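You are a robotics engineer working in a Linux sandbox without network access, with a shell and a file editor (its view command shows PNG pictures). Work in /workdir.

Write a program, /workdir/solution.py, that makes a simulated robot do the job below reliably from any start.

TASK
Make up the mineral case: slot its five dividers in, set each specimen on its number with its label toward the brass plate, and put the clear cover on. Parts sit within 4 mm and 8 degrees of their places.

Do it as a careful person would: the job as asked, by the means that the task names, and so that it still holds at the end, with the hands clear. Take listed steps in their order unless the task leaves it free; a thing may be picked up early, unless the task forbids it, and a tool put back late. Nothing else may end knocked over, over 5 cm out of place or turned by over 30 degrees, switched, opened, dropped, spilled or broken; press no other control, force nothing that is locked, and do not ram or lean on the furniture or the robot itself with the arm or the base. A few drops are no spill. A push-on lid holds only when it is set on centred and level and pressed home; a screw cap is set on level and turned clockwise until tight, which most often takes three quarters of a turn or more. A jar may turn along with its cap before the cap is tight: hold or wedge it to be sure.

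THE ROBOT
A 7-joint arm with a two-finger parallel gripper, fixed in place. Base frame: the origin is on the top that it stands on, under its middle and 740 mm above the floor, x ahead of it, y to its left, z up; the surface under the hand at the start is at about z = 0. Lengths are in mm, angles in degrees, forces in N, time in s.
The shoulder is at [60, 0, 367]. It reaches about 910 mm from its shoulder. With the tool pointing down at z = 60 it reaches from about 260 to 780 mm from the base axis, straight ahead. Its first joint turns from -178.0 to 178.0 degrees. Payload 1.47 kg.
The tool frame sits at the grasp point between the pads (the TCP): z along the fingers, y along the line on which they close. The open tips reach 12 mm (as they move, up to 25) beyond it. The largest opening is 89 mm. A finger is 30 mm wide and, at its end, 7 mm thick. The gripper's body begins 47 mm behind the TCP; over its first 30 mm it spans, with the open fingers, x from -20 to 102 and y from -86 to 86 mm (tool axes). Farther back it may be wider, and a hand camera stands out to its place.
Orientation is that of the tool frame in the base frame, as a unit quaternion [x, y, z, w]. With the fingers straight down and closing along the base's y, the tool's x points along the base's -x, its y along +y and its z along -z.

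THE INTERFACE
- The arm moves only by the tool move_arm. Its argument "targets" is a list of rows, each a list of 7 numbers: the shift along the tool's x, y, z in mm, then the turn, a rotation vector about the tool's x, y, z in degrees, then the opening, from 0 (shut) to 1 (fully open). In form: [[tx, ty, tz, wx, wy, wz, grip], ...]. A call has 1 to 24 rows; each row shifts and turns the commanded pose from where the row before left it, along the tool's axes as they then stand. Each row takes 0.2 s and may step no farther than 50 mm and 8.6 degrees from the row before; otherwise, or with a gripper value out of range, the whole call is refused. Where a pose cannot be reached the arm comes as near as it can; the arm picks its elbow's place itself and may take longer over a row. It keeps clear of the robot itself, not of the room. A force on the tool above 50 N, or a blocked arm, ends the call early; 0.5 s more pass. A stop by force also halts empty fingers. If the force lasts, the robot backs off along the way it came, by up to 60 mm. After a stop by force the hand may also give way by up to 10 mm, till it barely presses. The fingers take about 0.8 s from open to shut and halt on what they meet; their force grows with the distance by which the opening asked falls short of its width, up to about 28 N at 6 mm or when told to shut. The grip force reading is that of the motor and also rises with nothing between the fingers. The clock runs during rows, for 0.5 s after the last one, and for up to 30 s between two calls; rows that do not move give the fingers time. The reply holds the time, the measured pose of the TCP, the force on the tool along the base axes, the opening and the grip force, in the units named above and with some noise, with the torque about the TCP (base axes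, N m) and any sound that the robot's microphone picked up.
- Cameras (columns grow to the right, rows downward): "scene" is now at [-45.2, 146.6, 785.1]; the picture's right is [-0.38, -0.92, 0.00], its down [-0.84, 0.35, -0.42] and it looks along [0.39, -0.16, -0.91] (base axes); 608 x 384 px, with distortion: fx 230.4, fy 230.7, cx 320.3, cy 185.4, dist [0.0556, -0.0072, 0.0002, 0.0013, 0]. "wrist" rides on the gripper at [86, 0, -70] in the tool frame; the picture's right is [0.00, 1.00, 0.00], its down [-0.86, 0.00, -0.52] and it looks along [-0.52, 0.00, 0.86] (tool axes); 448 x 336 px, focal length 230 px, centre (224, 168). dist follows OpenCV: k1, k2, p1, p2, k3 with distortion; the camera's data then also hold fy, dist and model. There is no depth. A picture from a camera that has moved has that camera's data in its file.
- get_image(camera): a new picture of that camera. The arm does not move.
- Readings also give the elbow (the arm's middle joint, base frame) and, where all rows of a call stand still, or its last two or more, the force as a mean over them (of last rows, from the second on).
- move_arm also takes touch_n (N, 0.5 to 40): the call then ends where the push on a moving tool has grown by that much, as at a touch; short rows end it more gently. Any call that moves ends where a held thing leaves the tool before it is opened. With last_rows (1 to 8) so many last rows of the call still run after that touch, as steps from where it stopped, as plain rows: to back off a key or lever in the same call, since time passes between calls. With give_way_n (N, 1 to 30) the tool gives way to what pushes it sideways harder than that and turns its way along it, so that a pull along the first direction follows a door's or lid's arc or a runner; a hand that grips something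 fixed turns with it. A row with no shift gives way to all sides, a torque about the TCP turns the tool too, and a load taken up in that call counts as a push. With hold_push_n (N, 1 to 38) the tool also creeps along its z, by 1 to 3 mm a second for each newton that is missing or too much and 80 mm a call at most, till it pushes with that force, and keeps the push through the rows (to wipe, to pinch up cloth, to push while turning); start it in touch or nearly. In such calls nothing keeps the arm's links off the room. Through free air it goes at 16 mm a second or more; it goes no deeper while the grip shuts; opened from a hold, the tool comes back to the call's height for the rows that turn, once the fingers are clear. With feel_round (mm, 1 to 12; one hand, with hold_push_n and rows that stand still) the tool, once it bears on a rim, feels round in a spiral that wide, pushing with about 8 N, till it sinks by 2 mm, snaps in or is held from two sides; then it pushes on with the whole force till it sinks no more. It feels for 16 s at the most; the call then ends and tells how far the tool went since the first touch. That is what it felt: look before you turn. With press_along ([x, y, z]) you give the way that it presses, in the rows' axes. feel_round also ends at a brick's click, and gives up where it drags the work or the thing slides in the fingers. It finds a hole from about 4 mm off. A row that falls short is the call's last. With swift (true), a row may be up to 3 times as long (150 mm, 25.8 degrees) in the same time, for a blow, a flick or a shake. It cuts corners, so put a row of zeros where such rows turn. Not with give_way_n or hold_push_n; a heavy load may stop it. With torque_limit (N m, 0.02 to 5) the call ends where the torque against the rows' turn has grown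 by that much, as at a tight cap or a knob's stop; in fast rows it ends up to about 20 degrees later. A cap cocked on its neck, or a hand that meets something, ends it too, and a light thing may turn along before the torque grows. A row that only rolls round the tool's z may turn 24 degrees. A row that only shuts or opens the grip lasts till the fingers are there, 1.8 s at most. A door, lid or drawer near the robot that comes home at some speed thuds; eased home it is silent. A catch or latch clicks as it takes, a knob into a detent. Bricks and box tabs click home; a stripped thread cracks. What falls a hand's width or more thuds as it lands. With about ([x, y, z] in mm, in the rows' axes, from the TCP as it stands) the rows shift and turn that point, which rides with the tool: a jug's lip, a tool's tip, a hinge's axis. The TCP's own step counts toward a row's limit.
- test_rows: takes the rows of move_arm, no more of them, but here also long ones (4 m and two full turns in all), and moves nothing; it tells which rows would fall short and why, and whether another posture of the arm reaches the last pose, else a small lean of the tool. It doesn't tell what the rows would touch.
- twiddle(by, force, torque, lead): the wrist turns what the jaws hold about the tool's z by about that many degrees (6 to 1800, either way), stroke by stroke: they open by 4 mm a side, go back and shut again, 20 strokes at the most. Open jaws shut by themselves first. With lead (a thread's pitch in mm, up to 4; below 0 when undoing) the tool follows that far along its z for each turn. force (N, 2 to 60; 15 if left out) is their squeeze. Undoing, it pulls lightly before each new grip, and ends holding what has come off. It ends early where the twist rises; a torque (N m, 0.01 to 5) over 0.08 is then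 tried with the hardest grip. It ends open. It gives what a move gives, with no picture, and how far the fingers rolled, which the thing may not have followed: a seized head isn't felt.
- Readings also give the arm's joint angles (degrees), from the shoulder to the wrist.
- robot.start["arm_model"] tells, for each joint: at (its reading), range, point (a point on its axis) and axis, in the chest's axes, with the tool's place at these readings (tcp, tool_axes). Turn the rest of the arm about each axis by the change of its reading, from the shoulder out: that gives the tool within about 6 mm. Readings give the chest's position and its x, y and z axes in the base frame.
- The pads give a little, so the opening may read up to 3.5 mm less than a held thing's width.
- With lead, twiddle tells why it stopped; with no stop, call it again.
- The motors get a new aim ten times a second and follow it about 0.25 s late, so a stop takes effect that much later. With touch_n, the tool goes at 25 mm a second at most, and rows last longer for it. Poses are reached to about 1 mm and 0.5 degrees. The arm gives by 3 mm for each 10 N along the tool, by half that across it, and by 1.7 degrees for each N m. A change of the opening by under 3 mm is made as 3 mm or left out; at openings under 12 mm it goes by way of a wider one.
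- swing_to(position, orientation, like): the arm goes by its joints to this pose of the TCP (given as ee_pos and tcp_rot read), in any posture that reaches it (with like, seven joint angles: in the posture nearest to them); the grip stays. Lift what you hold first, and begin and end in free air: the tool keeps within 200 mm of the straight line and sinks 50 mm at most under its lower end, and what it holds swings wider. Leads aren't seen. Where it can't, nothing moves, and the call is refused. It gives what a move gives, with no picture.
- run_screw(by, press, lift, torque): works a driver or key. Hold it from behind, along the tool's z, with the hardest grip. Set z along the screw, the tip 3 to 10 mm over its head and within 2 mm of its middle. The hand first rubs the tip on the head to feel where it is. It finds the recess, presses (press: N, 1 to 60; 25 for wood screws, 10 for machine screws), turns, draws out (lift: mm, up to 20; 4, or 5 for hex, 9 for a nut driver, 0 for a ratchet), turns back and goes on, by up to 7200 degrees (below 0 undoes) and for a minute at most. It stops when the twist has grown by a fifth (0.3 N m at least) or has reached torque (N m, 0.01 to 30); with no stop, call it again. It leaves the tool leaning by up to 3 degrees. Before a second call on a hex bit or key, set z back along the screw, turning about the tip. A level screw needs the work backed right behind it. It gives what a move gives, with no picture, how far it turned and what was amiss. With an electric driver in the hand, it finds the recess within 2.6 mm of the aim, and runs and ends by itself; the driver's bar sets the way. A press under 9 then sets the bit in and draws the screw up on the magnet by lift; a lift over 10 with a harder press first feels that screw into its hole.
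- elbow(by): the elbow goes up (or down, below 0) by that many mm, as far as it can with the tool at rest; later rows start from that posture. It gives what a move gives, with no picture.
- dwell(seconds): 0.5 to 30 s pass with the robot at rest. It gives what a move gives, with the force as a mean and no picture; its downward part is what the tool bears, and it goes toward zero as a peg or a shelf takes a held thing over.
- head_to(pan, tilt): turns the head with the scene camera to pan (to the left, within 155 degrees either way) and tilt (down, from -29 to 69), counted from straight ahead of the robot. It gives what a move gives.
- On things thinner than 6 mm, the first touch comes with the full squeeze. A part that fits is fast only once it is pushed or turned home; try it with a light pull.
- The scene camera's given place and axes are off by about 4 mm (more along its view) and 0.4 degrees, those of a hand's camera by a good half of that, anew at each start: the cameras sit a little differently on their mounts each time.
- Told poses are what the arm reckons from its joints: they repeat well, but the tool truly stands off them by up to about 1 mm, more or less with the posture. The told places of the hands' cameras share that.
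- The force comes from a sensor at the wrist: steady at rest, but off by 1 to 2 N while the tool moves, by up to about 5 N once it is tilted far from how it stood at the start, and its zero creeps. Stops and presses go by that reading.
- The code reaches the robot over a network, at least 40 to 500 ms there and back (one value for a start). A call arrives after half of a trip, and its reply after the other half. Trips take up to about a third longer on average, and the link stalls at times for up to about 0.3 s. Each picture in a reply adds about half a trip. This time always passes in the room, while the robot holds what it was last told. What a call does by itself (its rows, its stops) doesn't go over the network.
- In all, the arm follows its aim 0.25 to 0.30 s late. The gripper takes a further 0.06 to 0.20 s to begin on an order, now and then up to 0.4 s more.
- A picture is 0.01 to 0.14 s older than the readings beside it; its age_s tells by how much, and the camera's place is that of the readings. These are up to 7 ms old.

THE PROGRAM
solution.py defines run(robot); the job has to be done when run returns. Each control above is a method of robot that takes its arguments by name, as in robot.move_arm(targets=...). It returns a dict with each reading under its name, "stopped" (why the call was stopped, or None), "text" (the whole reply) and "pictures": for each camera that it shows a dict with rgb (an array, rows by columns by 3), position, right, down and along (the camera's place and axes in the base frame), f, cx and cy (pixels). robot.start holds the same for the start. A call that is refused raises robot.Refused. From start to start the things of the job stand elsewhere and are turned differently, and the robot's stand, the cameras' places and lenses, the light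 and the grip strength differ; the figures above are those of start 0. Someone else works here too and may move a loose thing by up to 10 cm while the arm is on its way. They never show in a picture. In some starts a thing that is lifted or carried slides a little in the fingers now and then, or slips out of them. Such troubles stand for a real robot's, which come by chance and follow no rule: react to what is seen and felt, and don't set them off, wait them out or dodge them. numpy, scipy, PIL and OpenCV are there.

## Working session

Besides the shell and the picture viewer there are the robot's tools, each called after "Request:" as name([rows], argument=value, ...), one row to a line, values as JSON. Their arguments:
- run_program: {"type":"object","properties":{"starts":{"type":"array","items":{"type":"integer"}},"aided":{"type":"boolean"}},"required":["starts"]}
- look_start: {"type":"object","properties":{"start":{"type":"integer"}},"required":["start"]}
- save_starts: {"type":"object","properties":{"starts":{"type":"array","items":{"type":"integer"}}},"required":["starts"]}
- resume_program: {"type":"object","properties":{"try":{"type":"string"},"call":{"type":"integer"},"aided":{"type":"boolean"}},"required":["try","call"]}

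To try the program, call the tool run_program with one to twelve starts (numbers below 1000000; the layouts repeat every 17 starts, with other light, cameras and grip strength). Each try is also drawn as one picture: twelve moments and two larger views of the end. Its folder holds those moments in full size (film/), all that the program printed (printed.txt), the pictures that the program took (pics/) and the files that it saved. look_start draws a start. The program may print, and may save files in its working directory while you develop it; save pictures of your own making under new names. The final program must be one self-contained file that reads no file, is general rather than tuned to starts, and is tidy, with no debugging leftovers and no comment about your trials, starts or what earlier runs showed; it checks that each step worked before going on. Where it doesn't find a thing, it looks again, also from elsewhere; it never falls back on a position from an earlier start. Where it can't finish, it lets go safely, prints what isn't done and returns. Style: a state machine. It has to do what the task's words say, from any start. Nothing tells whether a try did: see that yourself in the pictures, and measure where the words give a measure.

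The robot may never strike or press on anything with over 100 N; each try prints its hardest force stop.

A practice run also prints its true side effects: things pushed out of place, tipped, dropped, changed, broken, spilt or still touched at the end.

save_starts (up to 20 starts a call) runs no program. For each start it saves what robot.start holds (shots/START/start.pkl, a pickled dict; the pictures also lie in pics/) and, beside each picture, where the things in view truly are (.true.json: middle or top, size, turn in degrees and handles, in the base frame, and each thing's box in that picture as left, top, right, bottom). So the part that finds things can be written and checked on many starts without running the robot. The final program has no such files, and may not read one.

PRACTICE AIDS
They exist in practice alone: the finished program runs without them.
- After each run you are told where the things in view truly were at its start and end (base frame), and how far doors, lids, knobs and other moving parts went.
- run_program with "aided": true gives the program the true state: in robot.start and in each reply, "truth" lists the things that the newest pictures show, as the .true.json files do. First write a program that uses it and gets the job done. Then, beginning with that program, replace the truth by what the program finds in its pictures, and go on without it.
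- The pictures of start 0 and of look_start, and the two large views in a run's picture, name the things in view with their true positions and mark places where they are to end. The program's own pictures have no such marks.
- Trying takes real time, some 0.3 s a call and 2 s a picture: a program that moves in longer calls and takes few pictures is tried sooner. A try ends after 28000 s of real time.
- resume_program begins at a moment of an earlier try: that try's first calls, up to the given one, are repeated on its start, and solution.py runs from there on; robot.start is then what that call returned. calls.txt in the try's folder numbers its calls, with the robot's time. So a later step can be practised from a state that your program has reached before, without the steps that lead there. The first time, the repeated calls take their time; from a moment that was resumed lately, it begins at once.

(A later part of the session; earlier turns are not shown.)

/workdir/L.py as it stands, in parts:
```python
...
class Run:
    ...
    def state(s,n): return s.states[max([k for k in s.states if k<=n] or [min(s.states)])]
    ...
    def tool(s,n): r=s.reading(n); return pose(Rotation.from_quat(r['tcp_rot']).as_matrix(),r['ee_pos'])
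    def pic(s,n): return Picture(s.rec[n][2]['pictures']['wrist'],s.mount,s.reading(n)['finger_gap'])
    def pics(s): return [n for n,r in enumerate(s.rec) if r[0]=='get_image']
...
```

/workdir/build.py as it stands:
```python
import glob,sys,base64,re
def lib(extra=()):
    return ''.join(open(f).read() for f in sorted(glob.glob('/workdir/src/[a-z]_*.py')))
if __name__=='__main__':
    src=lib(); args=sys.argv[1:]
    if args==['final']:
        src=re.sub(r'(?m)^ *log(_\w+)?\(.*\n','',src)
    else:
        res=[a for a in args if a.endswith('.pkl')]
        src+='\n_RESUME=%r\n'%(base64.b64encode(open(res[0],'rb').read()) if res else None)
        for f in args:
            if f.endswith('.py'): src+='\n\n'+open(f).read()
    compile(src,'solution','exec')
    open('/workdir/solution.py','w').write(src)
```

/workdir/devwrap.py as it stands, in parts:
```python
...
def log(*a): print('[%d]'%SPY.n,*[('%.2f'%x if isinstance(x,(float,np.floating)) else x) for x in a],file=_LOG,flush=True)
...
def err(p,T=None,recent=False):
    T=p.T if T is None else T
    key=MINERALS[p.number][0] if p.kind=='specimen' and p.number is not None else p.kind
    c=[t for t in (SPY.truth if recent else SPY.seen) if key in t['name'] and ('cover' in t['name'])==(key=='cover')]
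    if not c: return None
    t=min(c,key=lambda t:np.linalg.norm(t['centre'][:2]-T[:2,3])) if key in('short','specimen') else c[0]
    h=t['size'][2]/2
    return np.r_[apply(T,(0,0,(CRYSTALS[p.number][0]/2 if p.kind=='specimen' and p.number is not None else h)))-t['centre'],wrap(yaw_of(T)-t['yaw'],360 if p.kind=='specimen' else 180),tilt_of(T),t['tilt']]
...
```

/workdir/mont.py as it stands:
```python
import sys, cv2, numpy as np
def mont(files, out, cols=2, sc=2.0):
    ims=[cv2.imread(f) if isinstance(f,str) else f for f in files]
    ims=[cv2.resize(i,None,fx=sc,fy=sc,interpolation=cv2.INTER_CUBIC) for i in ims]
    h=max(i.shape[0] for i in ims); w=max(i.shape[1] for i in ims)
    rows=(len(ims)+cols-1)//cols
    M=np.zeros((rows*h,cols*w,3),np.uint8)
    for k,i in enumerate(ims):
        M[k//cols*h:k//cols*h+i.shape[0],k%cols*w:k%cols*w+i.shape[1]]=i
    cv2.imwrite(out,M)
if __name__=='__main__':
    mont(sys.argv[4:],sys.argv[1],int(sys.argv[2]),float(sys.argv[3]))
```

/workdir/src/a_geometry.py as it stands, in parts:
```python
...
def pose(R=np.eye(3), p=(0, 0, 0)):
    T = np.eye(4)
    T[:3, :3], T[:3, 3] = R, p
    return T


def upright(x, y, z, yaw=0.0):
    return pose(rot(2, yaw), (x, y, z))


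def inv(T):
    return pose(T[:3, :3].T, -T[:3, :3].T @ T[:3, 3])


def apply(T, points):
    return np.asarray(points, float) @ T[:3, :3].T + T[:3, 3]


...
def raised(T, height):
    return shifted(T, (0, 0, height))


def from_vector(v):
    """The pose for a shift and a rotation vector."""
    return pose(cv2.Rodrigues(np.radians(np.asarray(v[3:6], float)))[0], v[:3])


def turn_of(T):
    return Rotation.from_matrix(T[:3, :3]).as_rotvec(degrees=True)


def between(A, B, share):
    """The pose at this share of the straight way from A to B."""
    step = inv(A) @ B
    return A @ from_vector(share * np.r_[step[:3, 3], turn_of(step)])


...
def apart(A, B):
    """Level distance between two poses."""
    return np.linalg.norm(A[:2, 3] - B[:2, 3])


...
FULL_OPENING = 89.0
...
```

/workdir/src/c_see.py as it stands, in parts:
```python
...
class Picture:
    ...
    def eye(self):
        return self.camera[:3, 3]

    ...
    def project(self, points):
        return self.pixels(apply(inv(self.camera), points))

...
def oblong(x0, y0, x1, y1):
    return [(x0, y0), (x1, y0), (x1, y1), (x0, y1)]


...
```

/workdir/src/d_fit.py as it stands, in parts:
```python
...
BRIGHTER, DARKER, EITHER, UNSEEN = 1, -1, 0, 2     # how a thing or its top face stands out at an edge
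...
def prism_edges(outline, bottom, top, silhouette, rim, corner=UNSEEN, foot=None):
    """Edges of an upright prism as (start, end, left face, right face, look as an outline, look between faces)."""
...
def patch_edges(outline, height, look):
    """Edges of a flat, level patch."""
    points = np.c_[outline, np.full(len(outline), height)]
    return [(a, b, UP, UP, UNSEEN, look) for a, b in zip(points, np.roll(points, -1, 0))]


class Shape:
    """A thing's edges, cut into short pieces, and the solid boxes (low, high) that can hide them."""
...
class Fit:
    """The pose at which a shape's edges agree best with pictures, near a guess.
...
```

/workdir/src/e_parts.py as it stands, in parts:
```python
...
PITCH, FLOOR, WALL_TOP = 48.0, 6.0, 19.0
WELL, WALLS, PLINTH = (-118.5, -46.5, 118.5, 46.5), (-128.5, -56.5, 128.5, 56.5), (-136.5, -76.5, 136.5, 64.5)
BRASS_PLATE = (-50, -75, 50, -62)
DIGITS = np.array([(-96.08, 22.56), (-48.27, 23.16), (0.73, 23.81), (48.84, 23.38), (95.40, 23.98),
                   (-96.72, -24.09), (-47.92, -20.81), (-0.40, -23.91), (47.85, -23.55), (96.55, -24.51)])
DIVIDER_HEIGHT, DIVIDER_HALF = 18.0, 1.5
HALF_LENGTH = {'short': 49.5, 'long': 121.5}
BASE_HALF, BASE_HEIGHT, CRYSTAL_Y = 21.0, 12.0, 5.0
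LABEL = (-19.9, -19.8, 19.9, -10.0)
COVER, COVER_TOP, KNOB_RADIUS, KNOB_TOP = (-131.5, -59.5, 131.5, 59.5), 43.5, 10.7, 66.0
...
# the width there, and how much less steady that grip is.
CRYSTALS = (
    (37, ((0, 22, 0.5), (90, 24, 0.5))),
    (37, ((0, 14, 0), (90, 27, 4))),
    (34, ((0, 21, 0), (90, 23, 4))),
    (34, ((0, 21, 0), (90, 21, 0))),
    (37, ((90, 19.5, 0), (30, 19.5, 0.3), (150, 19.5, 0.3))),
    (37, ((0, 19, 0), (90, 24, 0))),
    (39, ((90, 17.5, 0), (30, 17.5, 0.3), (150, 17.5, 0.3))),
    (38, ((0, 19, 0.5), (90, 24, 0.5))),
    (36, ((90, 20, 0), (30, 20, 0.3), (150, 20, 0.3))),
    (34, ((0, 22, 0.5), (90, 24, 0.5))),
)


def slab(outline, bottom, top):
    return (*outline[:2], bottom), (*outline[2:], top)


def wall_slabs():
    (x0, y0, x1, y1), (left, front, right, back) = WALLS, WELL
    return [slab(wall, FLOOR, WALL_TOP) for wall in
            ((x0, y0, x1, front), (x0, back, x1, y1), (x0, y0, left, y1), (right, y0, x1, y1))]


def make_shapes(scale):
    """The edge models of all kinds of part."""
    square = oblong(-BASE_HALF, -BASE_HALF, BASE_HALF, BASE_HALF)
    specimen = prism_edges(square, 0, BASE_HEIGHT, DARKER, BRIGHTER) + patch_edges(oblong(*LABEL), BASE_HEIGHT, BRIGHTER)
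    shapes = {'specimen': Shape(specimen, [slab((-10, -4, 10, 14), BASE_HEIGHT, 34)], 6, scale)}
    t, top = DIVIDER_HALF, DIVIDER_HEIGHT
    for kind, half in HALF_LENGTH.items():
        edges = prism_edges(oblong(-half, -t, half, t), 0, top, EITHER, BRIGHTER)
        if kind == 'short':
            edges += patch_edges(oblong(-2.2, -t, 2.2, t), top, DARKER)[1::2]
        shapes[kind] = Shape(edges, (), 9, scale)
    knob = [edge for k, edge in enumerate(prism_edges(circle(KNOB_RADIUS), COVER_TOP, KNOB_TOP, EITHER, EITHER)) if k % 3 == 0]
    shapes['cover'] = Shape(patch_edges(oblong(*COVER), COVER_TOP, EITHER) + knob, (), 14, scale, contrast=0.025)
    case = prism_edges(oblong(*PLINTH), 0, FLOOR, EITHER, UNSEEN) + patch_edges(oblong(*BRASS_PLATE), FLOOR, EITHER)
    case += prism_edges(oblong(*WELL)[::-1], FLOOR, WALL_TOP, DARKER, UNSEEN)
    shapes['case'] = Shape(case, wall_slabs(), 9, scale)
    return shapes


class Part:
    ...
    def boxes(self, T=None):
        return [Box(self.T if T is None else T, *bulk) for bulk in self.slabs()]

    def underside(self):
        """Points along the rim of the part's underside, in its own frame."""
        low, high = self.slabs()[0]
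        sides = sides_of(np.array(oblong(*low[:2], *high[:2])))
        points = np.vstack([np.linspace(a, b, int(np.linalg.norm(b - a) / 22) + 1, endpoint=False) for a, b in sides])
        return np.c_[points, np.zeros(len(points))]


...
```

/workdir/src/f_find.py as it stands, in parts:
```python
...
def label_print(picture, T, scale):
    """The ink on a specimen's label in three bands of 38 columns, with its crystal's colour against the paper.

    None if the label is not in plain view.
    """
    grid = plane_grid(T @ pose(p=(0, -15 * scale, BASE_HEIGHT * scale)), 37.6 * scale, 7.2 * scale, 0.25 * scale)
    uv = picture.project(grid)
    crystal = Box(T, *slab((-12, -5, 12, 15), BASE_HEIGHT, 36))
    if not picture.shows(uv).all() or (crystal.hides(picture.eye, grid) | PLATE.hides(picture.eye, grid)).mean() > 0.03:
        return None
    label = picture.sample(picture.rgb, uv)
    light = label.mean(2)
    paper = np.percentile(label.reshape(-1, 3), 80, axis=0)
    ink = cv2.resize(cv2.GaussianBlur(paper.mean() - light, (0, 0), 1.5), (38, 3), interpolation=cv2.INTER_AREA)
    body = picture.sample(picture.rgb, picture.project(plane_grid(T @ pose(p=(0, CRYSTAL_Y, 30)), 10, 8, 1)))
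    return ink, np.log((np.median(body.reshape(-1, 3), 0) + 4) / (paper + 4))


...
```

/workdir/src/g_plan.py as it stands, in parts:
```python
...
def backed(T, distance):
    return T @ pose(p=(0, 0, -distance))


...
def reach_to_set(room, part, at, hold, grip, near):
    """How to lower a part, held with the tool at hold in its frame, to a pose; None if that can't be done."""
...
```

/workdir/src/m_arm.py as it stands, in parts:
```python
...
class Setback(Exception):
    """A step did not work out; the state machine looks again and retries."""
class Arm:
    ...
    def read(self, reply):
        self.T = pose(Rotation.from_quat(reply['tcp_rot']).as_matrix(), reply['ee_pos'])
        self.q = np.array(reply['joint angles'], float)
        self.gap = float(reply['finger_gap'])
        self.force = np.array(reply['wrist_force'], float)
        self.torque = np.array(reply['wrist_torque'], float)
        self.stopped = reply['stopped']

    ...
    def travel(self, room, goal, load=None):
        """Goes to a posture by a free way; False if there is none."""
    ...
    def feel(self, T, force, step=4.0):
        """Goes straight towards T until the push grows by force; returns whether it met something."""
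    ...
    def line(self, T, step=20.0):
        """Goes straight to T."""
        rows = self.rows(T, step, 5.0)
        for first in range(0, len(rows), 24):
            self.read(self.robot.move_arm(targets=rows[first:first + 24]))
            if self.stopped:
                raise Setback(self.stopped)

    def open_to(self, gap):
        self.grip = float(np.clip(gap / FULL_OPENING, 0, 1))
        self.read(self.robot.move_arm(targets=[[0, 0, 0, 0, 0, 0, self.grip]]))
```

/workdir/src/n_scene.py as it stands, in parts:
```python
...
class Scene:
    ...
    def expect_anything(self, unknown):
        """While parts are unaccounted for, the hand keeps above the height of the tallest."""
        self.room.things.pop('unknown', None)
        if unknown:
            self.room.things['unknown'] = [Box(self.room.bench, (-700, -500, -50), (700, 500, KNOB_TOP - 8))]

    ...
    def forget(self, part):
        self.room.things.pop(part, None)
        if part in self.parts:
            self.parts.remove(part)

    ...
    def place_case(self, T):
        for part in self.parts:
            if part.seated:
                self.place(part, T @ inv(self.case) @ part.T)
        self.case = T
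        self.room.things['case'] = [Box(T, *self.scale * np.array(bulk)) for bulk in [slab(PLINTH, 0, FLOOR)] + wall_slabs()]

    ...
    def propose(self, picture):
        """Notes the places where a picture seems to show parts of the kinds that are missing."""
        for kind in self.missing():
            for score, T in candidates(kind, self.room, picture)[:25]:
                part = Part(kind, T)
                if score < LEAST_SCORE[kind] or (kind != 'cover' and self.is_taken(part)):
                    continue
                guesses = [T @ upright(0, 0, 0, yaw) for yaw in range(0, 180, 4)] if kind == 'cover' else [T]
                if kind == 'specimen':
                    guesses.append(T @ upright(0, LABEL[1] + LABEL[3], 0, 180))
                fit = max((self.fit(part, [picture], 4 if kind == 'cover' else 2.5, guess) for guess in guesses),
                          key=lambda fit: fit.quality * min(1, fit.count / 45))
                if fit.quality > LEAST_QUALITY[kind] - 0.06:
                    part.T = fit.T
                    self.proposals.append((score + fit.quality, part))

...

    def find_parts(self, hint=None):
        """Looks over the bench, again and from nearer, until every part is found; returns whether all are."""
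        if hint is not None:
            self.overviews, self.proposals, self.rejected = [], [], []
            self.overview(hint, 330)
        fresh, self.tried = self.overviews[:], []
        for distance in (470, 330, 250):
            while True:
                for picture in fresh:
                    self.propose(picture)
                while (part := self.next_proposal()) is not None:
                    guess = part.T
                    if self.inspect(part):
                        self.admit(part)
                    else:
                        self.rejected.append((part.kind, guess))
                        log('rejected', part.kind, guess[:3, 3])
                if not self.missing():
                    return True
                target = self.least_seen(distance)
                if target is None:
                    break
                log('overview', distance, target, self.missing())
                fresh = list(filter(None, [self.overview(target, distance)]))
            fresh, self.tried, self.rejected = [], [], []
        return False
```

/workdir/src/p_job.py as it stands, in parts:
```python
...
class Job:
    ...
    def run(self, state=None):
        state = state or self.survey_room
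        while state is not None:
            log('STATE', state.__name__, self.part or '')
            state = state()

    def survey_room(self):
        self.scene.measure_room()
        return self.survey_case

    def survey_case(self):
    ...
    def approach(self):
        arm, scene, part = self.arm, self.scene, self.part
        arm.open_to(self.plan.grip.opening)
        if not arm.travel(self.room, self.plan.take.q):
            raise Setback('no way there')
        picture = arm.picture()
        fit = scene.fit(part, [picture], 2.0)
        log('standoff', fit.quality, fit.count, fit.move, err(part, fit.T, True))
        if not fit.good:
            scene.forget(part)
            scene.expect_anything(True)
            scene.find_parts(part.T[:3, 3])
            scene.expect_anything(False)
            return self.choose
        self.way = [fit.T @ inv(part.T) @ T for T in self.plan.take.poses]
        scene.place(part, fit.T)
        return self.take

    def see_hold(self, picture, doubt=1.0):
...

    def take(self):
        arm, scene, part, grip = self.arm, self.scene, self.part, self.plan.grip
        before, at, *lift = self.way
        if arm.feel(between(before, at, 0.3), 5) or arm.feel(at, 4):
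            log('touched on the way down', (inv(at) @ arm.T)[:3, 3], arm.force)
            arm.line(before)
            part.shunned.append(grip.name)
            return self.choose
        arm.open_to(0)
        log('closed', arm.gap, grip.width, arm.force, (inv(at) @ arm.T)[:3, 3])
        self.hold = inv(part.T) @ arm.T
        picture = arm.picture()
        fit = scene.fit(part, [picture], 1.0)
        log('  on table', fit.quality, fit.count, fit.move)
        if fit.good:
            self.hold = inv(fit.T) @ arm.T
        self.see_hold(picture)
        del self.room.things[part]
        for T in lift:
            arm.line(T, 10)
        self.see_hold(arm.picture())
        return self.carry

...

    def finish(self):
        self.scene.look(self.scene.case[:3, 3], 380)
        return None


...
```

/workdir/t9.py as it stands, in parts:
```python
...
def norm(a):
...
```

View /workdir/view/a.png

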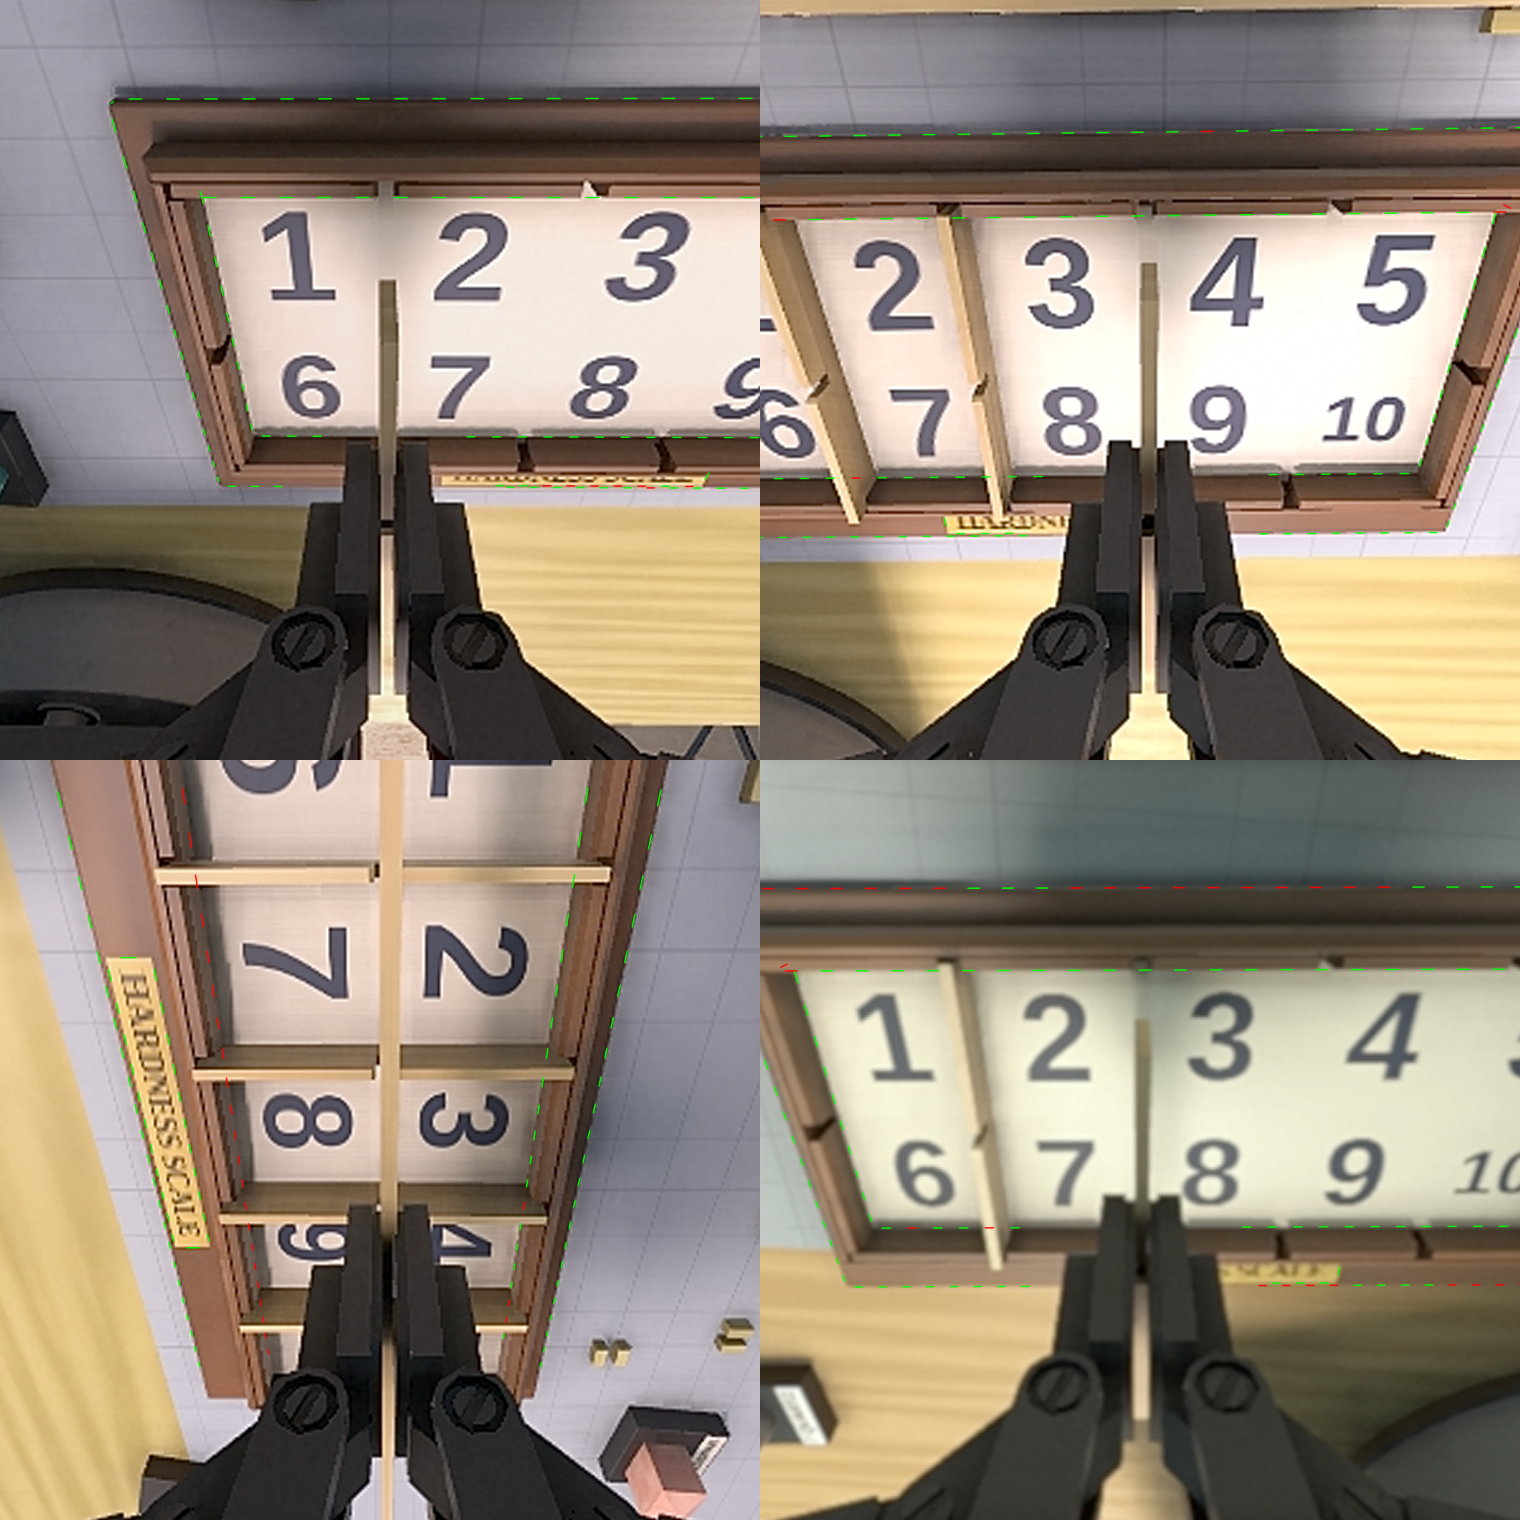

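```bash
cd /workdir && python3 - <<'E'
p='src/e_parts.py'; s=open(p).read()
s=s.replace("""WELL, WALLS, PLINTH = (-118.5, -46.5, 118.5, 46.5), (-128.5, -56.5, 128.5, 56.5), (-136.5, -76.5, 136.5, 64.5)
BRASS_PLATE = (-50, -75, 50, -62)
""","""WELL, WALLS, PLINTH = (-118.6, -46.8, 118.6, 46.8), (-128.0, -56.0, 128.0, 56.0), (-136.0, -76.0, 136.0, 64.0)
WALL_CHAMFER, BRASS_PLATE = 2.5, (-50.0, -73.8, 50.0, -61.6)
""")
s=s.replace("""HALF_LENGTH = {'short': 49.5, 'long': 121.5}
BASE_HALF, BASE_HEIGHT, CRYSTAL_Y = 21.0, 12.0, 5.0
LABEL = (-19.9, -19.8, 19.9, -10.0)""","""HALF_LENGTH = {'short': 49.7, 'long': 121.7}
BASE_HALF, BASE_HEIGHT, CRYSTAL_Y = 21.25, 10.8, 5.0
LABEL, LABEL_Y = (-20.1, -20.4, 20.1, -10.4), -15.4""")
s=s.replace("""def wall_slabs():
    (x0, y0, x1, y1), (left, front, right, back) = WALLS, WELL
    return [slab(wall, FLOOR, WALL_TOP) for wall in
            ((x0, y0, x1, front), (x0, back, x1, y1), (x0, y0, left, y1), (right, y0, x1, y1))]
""","""def wall_slabs(inset=0.0):
    (x0, y0, x1, y1), (left, front, right, back) = WALLS, WELL
    walls = np.array([(x0, y0, x1, front), (x0, back, x1, y1), (x0, y0, left, y1), (right, y0, x1, y1)])
    return [slab(wall, FLOOR, WALL_TOP - 2 * inset) for wall in walls + inset * np.array([1, 1, -1, -1])]
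""")
s=s.replace("""    case = prism_edges(oblong(*PLINTH), 0, FLOOR, EITHER, UNSEEN) + patch_edges(oblong(*BRASS_PLATE), FLOOR, EITHER)
    case += prism_edges(oblong(*WELL)[::-1], FLOOR, WALL_TOP, DARKER, UNSEEN)
    shapes['case'] = Shape(case, wall_slabs(), 9, scale)
""","""    case = prism_edges(oblong(*PLINTH), 0, FLOOR - 0.5, EITHER, UNSEEN)
    case += prism_edges(oblong(*WELL)[::-1], FLOOR, WALL_TOP - WALL_CHAMFER, DARKER, UNSEEN)
    case += patch_edges(oblong(*BRASS_PLATE), FLOOR + 0.4, EITHER)
    shapes['case'] = Shape(case, wall_slabs(1.2), 9, scale)
""")
s=s.replace("t, top = DIVIDER_HALF, DIVIDER_HEIGHT","t, top = DIVIDER_HALF + 0.08, DIVIDER_HEIGHT - 0.2").replace("oblong(-2.2, -t, 2.2, t)","oblong(-2.6, -t, 2.6, t)")
open(p,'w').write(s)
p='src/f_find.py'; s=open(p).read()
s=s.replace("pose(p=(0, -15 * scale, BASE_HEIGHT * scale))","pose(p=(0, LABEL_Y * scale, BASE_HEIGHT * scale))")
open(p,'w').write(s)
p='src/n_scene.py'; s=open(p).read()
s=s.replace("upright(0, LABEL[1] + LABEL[3], 0, 180)","upright(0, 2 * LABEL_Y, 0, 180)")
open(p,'w').write(s)
E
cat > t13.py <<'E'
from L import *
R=Run(sys.argv[1]); a,b=int(sys.argv[2]),int(sys.argv[3])
C=None
for n,(nm,kw,o) in enumerate(R.rec):
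    if nm=='swing_to': C=pose(Rotation.from_quat(kw['orientation']).as_matrix(),kw['position'])
    elif nm=='move_arm':
        for r in kw['targets']: C=C@from_vector(r)
    else: continue
    T=R.tool(n)
    if a<=n<=b: print(n,nm,len(kw.get('targets',[])),kw.get('touch_n',''),'t',o['t'],'meas-cmd',T[:3,3]-C[:3,3],turn_of(T@inv(C)),o['wrist_force'],(o['stopped'] or '')[:150])
    if o['stopped']: C=T
E
python3 t13.py 015_start37 112 188 | cut -c1-250
```

```text
113 move_arm 1  t 206.3 meas-cmd [-0.02 -0.16 -0.2 ] [-0.01  0.04  0.16] [0.0, 0.2, -0.2] 
114 swing_to 0  t 207.8 meas-cmd [ 0.22 -0.47 -0.18] [-0.09  0.24  0.22] [0.1, 0.0, -0.3] 
116 move_arm 5 5 t 209.6 meas-cmd [ 0.36 -0.29 -0.27] [-0.01 -0.11  0.07] [0.2, -0.2, -0.1] 
117 move_arm 10 4 t 212.2 meas-cmd [ 0.44 -0.19  0.15] [-0.01 -0.11 -0.08] [0.2, 0.0, -0.2] 
118 move_arm 1  t 213.4 meas-cmd [ 0.44 -0.09  0.15] [-0.01 -0.11 -0.08] [0.3, 0.0, -0.1] 
120 move_arm 6  t 215.3 meas-cmd [ 0.14 -0.16 -0.13] [-0.02 -0.11 -0.23] [0.2, 0.1, -0.3] 
122 swing_to 0  t 216.8 meas-cmd [-0.47 -0.09 -0.1 ] [-0.11  0.01 -0.21] [0.1, -0.2, -0.2] 
124 move_arm 1  t 217.8 meas-cmd [-0.54 -0.07  0.5 ] [ 0.04  0.39 -0.08] [0.4, 0.1, 0.0] 
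125 move_arm 8 4 t 220.0 meas-cmd [-0.51  0.07 -0.17] [-0.08  0.23  0.05] [0.1, 0.2, -0.3] 
127 move_arm 12 4 t 222.1 meas-cmd [ 1.03  0.45 14.57] [-0.22 -0.05  0.18] [0.1, -0.1, 0.1] stopped in row 7: the force on the tool changed by as much as was asked; the commanded pose now lies on the row's line, as far along as the tool got
129 move_arm 1  t 223.8 meas-cmd [-0.7 -0.5  0.4] [0. 0. 0.] [0.2, -0.1, -0.1] 
130 move_arm 3  t 225.0 meas-cmd [-1.26 -1.18  0.7 ] [ 0.34 -0.1   0.02] [-0.1, 0.1, -0.2] 
132 move_arm 1  t 227.2 meas-cmd [-1.16 -0.98  0.5 ] [ 0.34 -0.1   0.02] [0.0, 0.1, -0.2] 
133 swing_to 0  t 231.8 meas-cmd [-0.26  0.09  0.12] [0.03 0.22 0.07] [0.1, 0.1, 0.0] 
135 move_arm 5 5 t 233.5 meas-cmd [-0.33  0.23  0.09] [0.21 0.06 0.16] [0.3, 0.2, 0.0] 
136 move_arm 10 4 t 236.1 meas-cmd [-0.15  0.51  0.89] [ 0.39 -0.1   0.24] [0.0, 0.0, 0.0] 
137 move_arm 1  t 237.5 meas-cmd [-0.05  0.51  0.79] [ 0.39 -0.1   0.24] [0.1, 0.0, 0.1] 
139 move_arm 6  t 239.5 meas-cmd [-0.12  0.18  0.87] [-0.11 -0.11  0.27] [0.2, 0.1, -0.2] 
141 swing_to 0  t 241.3 meas-cmd [-0.08  0.05  0.4 ] [-0.28 -0.09  0.1 ] [0.0, 0.0, -0.1] 
143 move_arm 1  t 242.2 meas-cmd [0.1  0.22 0.1 ] [-0.09 -0.04  0.14] [0.3, 0.1, 0.1] 
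144 move_arm 8 4 t 244.5 meas-cmd [-0.09 -0.17 -0.39] [0.09 0.02 0.18] [0.1, 0.2, 0.1] 
146 move_arm 13 4 t 247.9 meas-cmd [ 0.78 -0.26  2.71] [0.28 0.07 0.23] [-0.1, 0.0, 0.2] stopped in row 13: the force on the tool changed by as much as was asked; the commanded pose now lies on the row's line, as far along as the tool got
148 move_arm 1  t 249.0 meas-cmd [0. 0. 0.] [0. 0. 0.] [0.0, 0.3, 0.2] 
149 move_arm 3  t 250.2 meas-cmd [-1.02  0.47  0.5 ] [-0.33 -0.13 -0.37] [0.0, 0.0, 0.1] 
151 move_arm 1  t 252.9 meas-cmd [-0.32  0.67  0.1 ] [-0.43 -0.   -0.25] [0.1, 0.1, 0.0] 
152 swing_to 0  t 254.4 meas-cmd [ 0.07 -0.25  0.52] [-0.11  0.08 -0.02] [0.6, -0.3, 0.2] 
154 move_arm 5 5 t 256.2 meas-cmd [-0.24  0.19 -0.62] [-0.23  0.05 -0.21] [0.2, 0.0, -0.2] 
155 move_arm 10 4 t 258.8 meas-cmd [0.33 0.19 0.66] [ 0.1   0.2  -0.02] [0.3, 0.0, -0.3] 
156 move_arm 1  t 260.0 meas-cmd [0.33 0.29 0.66] [ 0.1   0.2  -0.02] [0.2, 0.0, -0.3] 
158 move_arm 6  t 261.9 meas-cmd [-0.26  0.46  0.25] [-0.08  0.06  0.24] [0.4, 0.1, -0.6] 
160 swing_to 0  t 266.2 meas-cmd [ 0.12  0.31 -0.  ] [-0.07 -0.01  0.14] [0.1, 0.1, 0.2] 
162 move_arm 1  t 267.2 meas-cmd [-0.26  0.31 -0.1 ] [ 0.05 -0.14 -0.02] [0.1, -0.1, 0.1] 
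163 move_arm 8 4 t 269.4 meas-cmd [ 0.93  0.14 -0.92] [ 0.18 -0.28 -0.07] [0.1, 0.0, -0.3] 
165 move_arm 12 4 t 272.7 meas-cmd [0.46 0.43 2.05] [ 0.32 -0.3  -0.11] [0.0, 0.2, 0.4] stopped in row 12: the force on the tool changed by as much as was asked; the commanded pose now lies on the row's line, as far along as the tool got
167 move_arm 1  t 273.8 meas-cmd [ 0.1  0.  -0.1] [-0.19  0.48 -0.09] [0.1, 0.0, -0.1] 
168 move_arm 3  t 275.0 meas-cmd [-0.15 -0.02  0.3 ] [-0.17  0.23  0.11] [0.3, 0.3, -0.1] 
170 move_arm 1  t 276.7 meas-cmd [ 0.15  0.48 -0.  ] [-0.15  0.34  0.23] [0.0, -0.1, 0.0] 
171 swing_to 0  t 278.7 meas-cmd [-0.22  0.73  0.02] [0.02 0.16 0.  ] [0.1, -0.2, -0.1] 
173 move_arm 5 5 t 280.4 meas-cmd [ 0.4  -0.29  0.23] [ 0.03  0.32 -0.03] [0.1, -0.2, -0.3] 
174 move_arm 10 4 t 283.0 meas-cmd [ 0.15 -0.2   0.05] [-0.18 -0.14 -0.23] [0.0, 0.2, 0.0] 
175 move_arm 1  t 284.2 meas-cmd [-0.15  0.1   0.05] [-0.18 -0.14 -0.23] [-0.1, 0.2, -0.3] 
177 move_arm 6  t 286.2 meas-cmd [-0.43 -0.25 -0.43] [-0.09 -0.07  0.06] [0.3, 0.1, -0.4] 
179 swing_to 0  t 287.6 meas-cmd [-0.39 -0.24 -0.3 ] [ 0.16 -0.01 -0.2 ] [0.0, 0.2, -0.1] 
181 move_arm 1  t 288.7 meas-cmd [-0.05 -0.1  -0.4 ] [-0.07  0.08 -0.07] [0.2, 0.0, -0.2] 
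182 move_arm 8 4 t 290.9 meas-cmd [ 0.05  0.31 -0.08] [-0.31  0.02  0.05] [0.0, -0.1, -0.4] 
184 move_arm 13 4 t 292.9 meas-cmd [-0.21  0.81 17.64] [-0.55 -0.05  0.18] [0.0, 0.2, 1.6] stopped in row 6: the force on the tool changed by as much as was asked; the commanded pose now lies on the row's line, as far along as the tool got
186 move_arm 1  t 294.0 meas-cmd [-0.1 -0.3 -0.1] [0.52 0.28 0.  ] [0.1, 0.1, -0.2] 
187 move_arm 2  t 295.0 meas-cmd [ 0.42 -0.6  -0.3 ] [ 0.48 -0.22 -0.28] [0.2, 0.1, 0.0] 
```

```bash
cd /workdir && tail -8 runs/015_start37/trace.txt | cut -c1-260; cat > t14.py <<'E'
from L import *
ims=[]
want=[int(a) for a in sys.argv[1:]]
for num in want:
    got=[]
    for d in ('015_start35','015_start37'):
        R=Run(d)
        T=[p[2] for p in R.st['parts'] if p[0]=='specimen' and p[1]==num][0]
        for n in R.pics():
            P=R.pic(n); c=apply(T,(0,5,22)); dist=np.linalg.norm(P.eye-c); uv=P.project(c[None])[0]
            if 40<uv[0]<408 and 30<uv[1]<200 and dist<230 and not [p for p in R.state(n)['parts'] if p[0]=='specimen' and p[1]==num][0][3]:
                if Fit(make_shapes(1)['specimen'],T,[P],(1,1,.1,0,0,1)).quality>.4: got.append((dist,P,T))
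    for dist,P,T in sorted(got,key=lambda g:g[0])[:5]:
        c=P.project(apply(T,(0,3,18))[None])[0]; k=300/(230*62/dist)
        A=np.array([[k,0,150-k*c[0]],[0,k,150-k*c[1]]]); ims.append(cv2.warpAffine(np.uint8(255*(P.rgb[:,:,::-1]/255)**.6),A,(300,300),flags=cv2.INTER_CUBIC))
    while len(ims)%5: ims.append(np.zeros((300,300,3),np.uint8))
mont(ims,'view/a.png',5,1)
E
python3 t14.py 0 7 9
```

```text
325 move_arm 461.5 [265.0, 188.0, 93.5] q [46, 2, -4, 163, 17, 20, 37] F [0.0, 0.0, 0.1] [0.0, 0.01, 0.0] gap 33.2 0.1  
326 swing_to 464.1 [345.1, 445.2, 94.7] q [54, 30, 2, 122, 14, 21, 128] F [0.3, 0.1, -0.1] [0.0, 0.03, 0.03] gap 33.2 0.1  
327 get_image taken
328 move_arm 465.8 [344.6, 448.1, 79.6] q [54, 32, 3, 121, 15, 19, 127] F [0.2, 0.1, 0.0] [-0.01, 0.02, 0.03] gap 33.2 0.0  
329 move_arm 468.4 [343.9, 455.0, 41.0] q [55, 39, 3, 118, 15, 16, 127] F [0.1, 0.1, 0.0] [0.0, -0.01, 0.02] gap 33.2 0.1  
330 move_arm 469.6 [344.0, 455.0, 40.9] q [55, 39, 3, 118, 15, 16, 127] F [0.1, 0.1, 0.0] [0.0, -0.01, 0.02] gap 17.6 27.9  
331 get_image taken
332 move_arm 471.4 [343.4, 453.9, 95.4] q [56, 31, 2, 120, 14, 22, 128] F [0.1, 0.4, -0.2] [-0.05, 0.0, 0.02] gap 0.0 21.7 stopped in row 6: the held thing left the tool; the commanded pose is now the measured one 
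```

View /workdir/view/a.png

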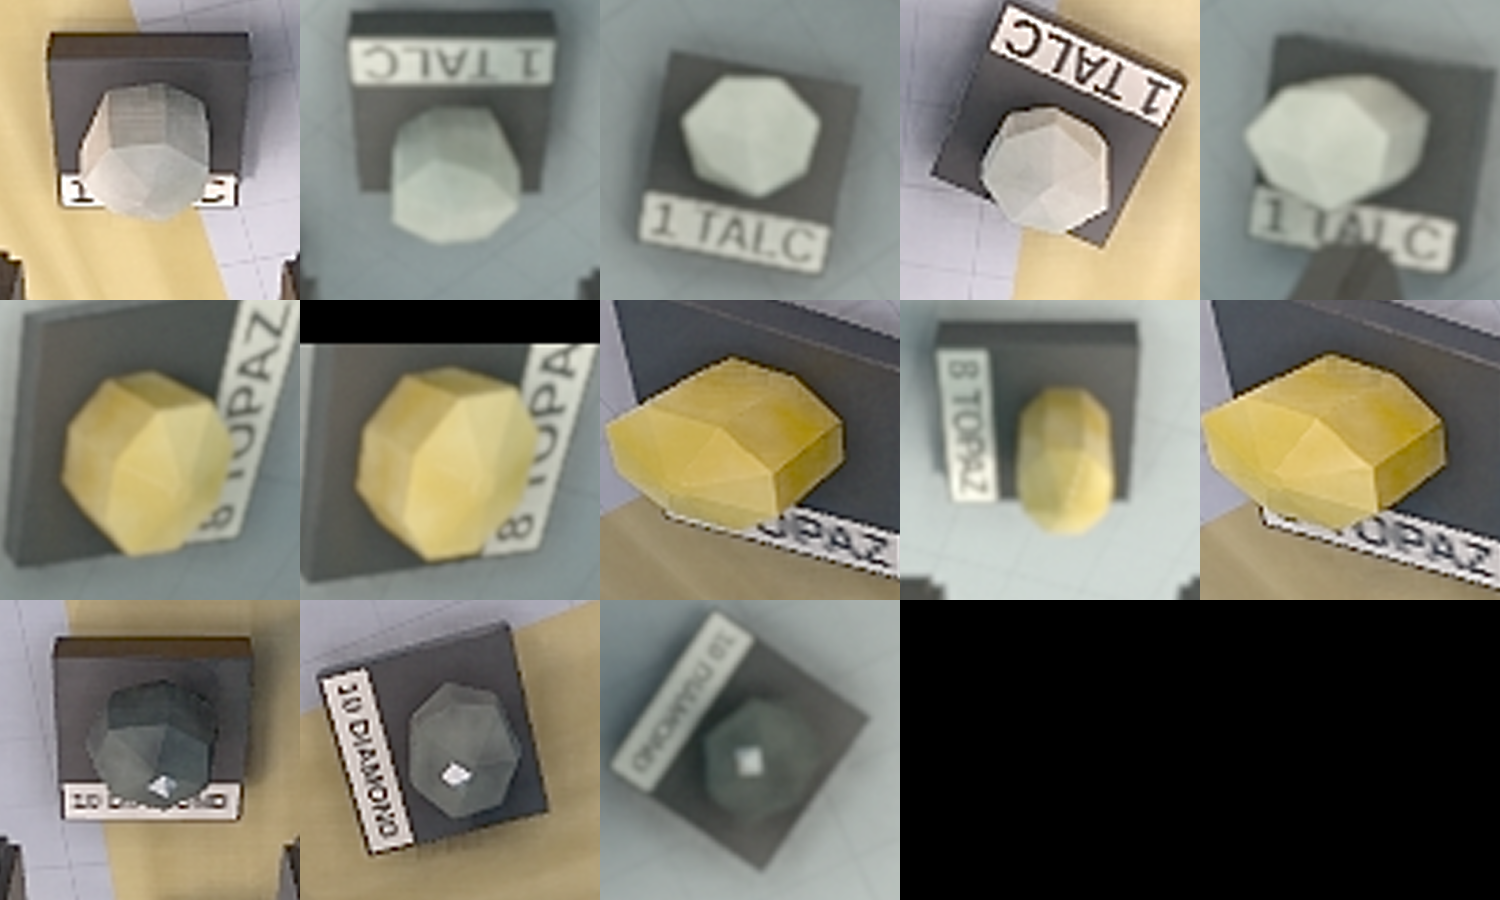

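```bash
cd /workdir && python3 - <<'E'
p='src/m_arm.py'; s=open(p).read()
s=s.replace('''    def open_to(self, gap):''','''    def trim(self, T):
        """Steers out what is left between the measured pose and T."""
        for _ in range(3):
            if apart(self.T, T) < 0.3 and np.abs(turn_of(inv(self.T) @ T)).max() < 0.2:
                break
            self.line(T)

    def press(self, force, circling=None):
        """Pushes straight down with a force; with circling (mm) it also feels round for a way in."""
        extra = {} if circling is None else {'feel_round': circling}
        self.read(self.robot.move_arm(targets=[[0, 0, 0, 0, 0, 0, self.grip]] * 6, hold_push_n=force,
                                      press_along=(-self.T[2, :3]).tolist(), **extra))

    def open_to(self, gap):''')
open(p,'w').write(s)
p='src/e_parts.py'; s=open(p).read()
old=s[s.index("CRYSTALS = ("):s.index("def slab(")]
s=s.replace(old,'''CRYSTALS = (
    (37, ((0, 23.5, 0.5), (90, 26, 0.5))),
    (37, ((0, 14.5, 0), (90, 24, 6))),
    (34, ((0, 20.5, 0), (90, 24, 6))),
    (34, ((0, 22, 0), (90, 22, 0))),
    (37, ((90, 21, 0), (30, 21, 0.3), (150, 21, 0.3))),
    (37, ((0, 18, 0), (90, 24, 0))),
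    (39, ((90, 18, 0), (30, 18, 0.3), (150, 18, 0.3))),
    (38, ((0, 18, 0), (90, 24, 0.5))),
    (36, ((90, 21.5, 0), (30, 21.5, 0.3), (150, 21.5, 0.3))),
    (34, ((0, 23, 0.5), (90, 28, 0.5))),
)


''')
open(p,'w').write(s)
p='src/p_job.py'; s=open(p).read()
old=s[s.index("    def take(self):"):s.index("    def finish(self):")]
s=s.replace(old,'''    def holding(self):
        return self.hold is not None and abs(self.arm.gap - self.held_gap) < 2.0

    def take(self):
        arm, scene, part, grip = self.arm, self.scene, self.part, self.plan.grip
        before, at, *lift = self.way
        if arm.feel(between(before, at, 0.8), 4) or arm.feel(at, 4):
            log('touched on the way down', (inv(at) @ arm.T)[:3, 3], arm.force)
            arm.line(before)
            part.shunned.append(grip.name)
            return self.choose
        arm.trim(at)
        arm.open_to(0)
        log('closed', arm.gap, grip.width, arm.force, (inv(at) @ arm.T)[:3, 3])
        picture = arm.picture()
        fit = scene.fit(part, [picture], 1.0)
        log('  on table', fit.quality, fit.count, fit.move)
        if abs(arm.gap - grip.width) > min(6, grip.width / 2):
            raise Setback('the fingers shut on nothing')
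        self.hold, self.held_gap = inv(fit.T if fit.quality > 0.4 else part.T) @ arm.T, arm.gap
        self.see_hold(picture)
        del self.room.things[part]
        for T in lift:
            arm.line(T, 10)
        self.see_hold(arm.picture())
        return self.carry

    def carry(self):
        arm, scene, part, plan = self.arm, self.scene, self.part, self.plan
        scene.load = apply(inv(self.hold), part.underside())
        put = reach_to_set(self.room, part, plan.goal, self.hold, plan.grip, arm.q)
        put = put or reach_to_set(self.room, part, plan.goal, plan.grip.T, plan.grip, arm.q)
        if not arm.travel(self.room, put.q, scene.load):
            raise Setback('no way there')
        picture = arm.picture()
        fit = self.see_hold(picture)
        self.above = arm.T
        if plan.final:
            case = Fit(scene.shapes['case'], scene.case, [picture], (1.0, 1.0, 0.4, 0, 0, 0.3),
                       hiders=scene.hiders('case') + part.boxes(fit.T))
            log('  case', case.quality, case.count, case.move, case.doubt)
            if case.quality > 0.45 and case.count > 30:
                plan.goal = case.T @ inv(scene.case) @ plan.goal
                case.T[2, 3] = scene.case[2, 3]
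                scene.place_case(case.T)
        return self.set_down

    def set_down(self):
        arm, scene, part, plan = self.arm, self.scene, self.part, self.plan
        T = plan.goal @ log_offset(part, plan) @ self.hold
        above = raised(T, self.above[2, 3] - T[2, 3])
        arm.line(above)
        arm.feel(raised(T, 21 if part.kind != 'short' else 15), 4)
        arm.trim(raised(T, 21 if part.kind != 'short' else 15))
        log('  trimmed', (inv(plan.goal) @ arm.T @ inv(self.hold))[:3, 3])
        picture = arm.picture()
        fit = self.see_hold(picture)
        met = arm.feel(raised(T, -2.5), 4, 2.0)
        log('  down', met, (inv(plan.goal) @ arm.T @ inv(self.hold))[:3, 3], arm.force)
        for _ in range(2):
            if arm.T[2, 3] - T[2, 3] > 2 and self.holding():
                arm.press(8, 4)
                log('  felt round', (inv(plan.goal) @ arm.T @ inv(self.hold))[:3, 3], arm.force, arm.gap, arm.stopped)
                met = arm.feel(raised(arm.T, T[2, 3] - arm.T[2, 3] - 2.5), 4, 2.0)
                log('  down', met, (inv(plan.goal) @ arm.T @ inv(self.hold))[:3, 3], arm.force)
                self.see_hold(arm.picture())
        if not self.holding():
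            raise Setback('lost it')
        arm.open_to(plan.grip.release)
        self.hold = None
        arm.line(raised(arm.T, above[2, 3] - arm.T[2, 3]))
        scene.load = None
        picture = arm.picture()
        fit = scene.fit(part, [picture], 1.5, plan.goal)
        log('  after', fit.quality, fit.count, fit.move, err(part, plan.goal, True))
        scene.place(part, fit.T if fit.good and not plan.final else plan.goal)
        part.seated, part.pictures, part.shunned = plan.final, [picture], []
        return self.choose

    def recover(self):
        arm, scene, part = self.arm, self.scene, self.part
        if self.holding():
            return None
        self.hold = scene.load = None
        place = arm.T[:3, 3] * (1, 1, 0)
        arm.open_to(self.plan.grip.opening)
        arm.line(backed(arm.T, max(0, self.room.table + 100 - arm.T[2, 3])))
        arm.picture()
        log('  lost', err(part, None, True))
        scene.forget(part)
        scene.expect_anything(True)
        arm.open_to(FULL_OPENING)
        found = scene.find_parts(place, 1)
        scene.expect_anything(False)
        log('  found again', found, scene.parts[-1], scene.parts[-1].T[:3, 3])
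        return self.choose

''')
s=s.replace('''            state = state()
''','''            try:
                state = state()
            except Setback as setback:
                log('SETBACK', setback, self.arm.T[:3, 3])
                state = None if state == self.recover or state == self.choose else self.recover
''')
s=s.replace('''            scene.forget(part)
            scene.expect_anything(True)
            scene.find_parts(part.T[:3, 3])
            scene.expect_anything(False)
            return self.choose
''','''            raise Setback('it is gone')
''')
open(p,'w').write(s)
p='src/n_scene.py'; s=open(p).read()
s=s.replace("def find_parts(self, hint=None):","def find_parts(self, hint=None, rounds=3):").replace("for distance in (470, 330, 250):","for distance in (470, 330, 250)[:rounds]:")
open(p,'w').write(s)
E
cat >> devwrap.py <<'E'
_OFF=False
def log_offset(part,plan):
    if not _OFF or not plan.final: return np.eye(4)
    o={'short':[(2.5,0,0),(0,2.8,0),(-2,-2.5,0),(0,0,2)],'long':[(2,2,0)],'cover':[(3,3,1)],'specimen':[(2.5,0,0),(0,2.5,0),(-3,3,0),(0,0,4),(2,-2,3),(0,0,0),(-3.5,0,0),(0,-3.5,0),(0,0,0),(0,0,0)]}[part.kind][part.number]
    log('  OFFSET',o); return upright(o[0],o[1],0,o[2])
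E
echo "_OFF=True" > off.py; python3 build.py devwrap.py off.py
```

```text
(no output)
```

Request:
run_program(starts=[35,39], aided=true)

```text
start 35: the program ran to its end; ended at 1063 s after 529 calls; force stops 0; side effects: none; picture: runs/016_start35/film.png
truly, at the start (base frame, mm): mineral case middle [257.0, -208.0, 2.0], turned -89.0 degrees; short divider middle [420.0, -83.0, 2.0], turned -15.0 degrees; short divider middle [432.0, -183.0, 2.0], turned 1.0 degrees; short divider middle [424.0, -261.0, 2.0], turned -2.0 degrees; short divider middle [435.0, -303.0, 2.0], turned 1.0 degrees; long divider middle [355.0, -215.0, 2.0], turned -89.0 degrees; talc specimen middle [168.0, -421.0, 11.0], turned -14.0 degrees; gypsum specimen middle [371.0, 131.0, 11.0], turned 92.0 degrees; calcite specimen middle [173.0, -570.0, 10.0], turned -110.0 degrees; fluorite specimen middle [341.0, 322.0, 10.0], turned 69.0 degrees; apatite specimen middle [200.0, 17.0, 11.0], turned 176.0 degrees; feldspar specimen middle [393.0, -376.0, 11.0], turned 83.0 degrees; quartz specimen middle [382.0, 25.0, 12.0], turned 62.0 degrees; topaz specimen middle [416.0, 238.0, 12.0], turned 140.0 degrees; corundum specimen middle [300.0, 1.0, 11.0], turned -78.0 degrees; diamond specimen middle [517.0, 71.0, 9.0], turned -5.0 degrees
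truly, at the end (base frame, mm): mineral case middle [272.0, -205.0, 2.0], turned -91.0 degrees; short divider middle [315.0, -141.0, 11.0], turned -3.0 degrees; short divider middle [279.0, -181.0, 8.0], turned -1.0 degrees; short divider middle [274.0, -249.0, 7.0], turned 19.0 degrees; short divider middle [276.0, -261.0, 8.0], turned 18.0 degrees; long divider middle [161.0, -281.0, 13.0], turned 5.0 degrees; talc specimen middle [286.0, -109.0, 17.0], turned -90.0 degrees; gypsum specimen middle [281.0, -158.0, 23.0], turned -91.0 degrees; calcite specimen middle [285.0, -205.0, 16.0], turned -87.0 degrees; fluorite specimen middle [287.0, -234.0, 31.0], turned -87.0 degrees; apatite specimen middle [289.0, -298.0, 17.0], turned -85.0 degrees; feldspar specimen middle [248.0, -108.0, 24.0], turned -91.0 degrees; quartz specimen middle [245.0, -156.0, 26.0], turned -91.0 degrees; topaz specimen middle [247.0, -203.0, 25.0], turned -92.0 degrees; corundum specimen middle [245.0, -243.0, 32.0], turned -86.0 degrees; diamond specimen middle [251.0, -303.0, 24.0], turned -85.0 degrees

start 39: the program ran to its end; ended at 1397 s after 688 calls; force stops 0; side effects: none; picture: runs/016_start39/film.png
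truly, at the start (base frame, mm): mineral case middle [321.0, -166.0, 8.0], turned -45.0 degrees; short divider middle [433.0, 33.0, 8.0], turned 31.0 degrees; short divider middle [464.0, -18.0, 8.0], turned 31.0 degrees; short divider middle [495.0, -69.0, 8.0], turned 31.0 degrees; short divider middle [527.0, -120.0, 8.0], turned 31.0 degrees; long divider middle [413.0, -84.0, 8.0], turned -59.0 degrees; talc specimen middle [496.0, -501.0, 17.0], turned 147.0 degrees; gypsum specimen middle [214.0, 24.0, 17.0], turned 83.0 degrees; calcite specimen middle [575.0, -191.0, 16.0], turned -18.0 degrees; fluorite specimen middle [381.0, 258.0, 16.0], turned 44.0 degrees; apatite specimen middle [400.0, 65.0, 17.0], turned 128.0 degrees; feldspar specimen middle [377.0, -502.0, 17.0], turned 96.0 degrees; quartz specimen middle [363.0, 156.0, 18.0], turned -60.0 degrees; topaz specimen middle [157.0, -40.0, 18.0], turned -154.0 degrees; corundum specimen middle [297.0, 56.0, 17.0], turned -136.0 degrees; diamond specimen middle [183.0, 107.0, 16.0], turned 80.0 degrees
truly, at the end (base frame, mm): mineral case middle [331.0, -169.0, 8.0], turned -48.0 degrees; short divider middle [384.0, -218.0, 14.0], turned 42.0 degrees; short divider middle [301.0, -100.0, 19.0], turned 34.0 degrees; short divider middle [319.0, -147.0, 14.0], turned 42.0 degrees; short divider middle [320.0, -201.0, 19.0], turned 42.0 degrees; long divider middle [262.0, -179.0, 19.0], turned -77.0 degrees; talc specimen middle [288.0, -73.0, 22.0], turned 124.0 degrees; gypsum specimen middle [315.0, -117.0, 23.0], turned -54.0 degrees; calcite specimen middle [348.0, -144.0, 31.0], turned -48.0 degrees; fluorite specimen middle [385.0, -184.0, 22.0], turned -47.0 degrees; apatite specimen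 middle [418.0, -219.0, 23.0], turned -48.0 degrees; feldspar specimen middle [200.0, -62.0, 16.0], turned 121.0 degrees; quartz specimen middle [291.0, -148.0, 36.0], turned -50.0 degrees; topaz specimen middle [314.0, -172.0, 32.0], turned -48.0 degrees; corundum specimen middle [351.0, -212.0, 23.0], turned -47.0 degrees; diamond specimen middle [390.0, -243.0, 28.0], turned -48.0 degrees
```

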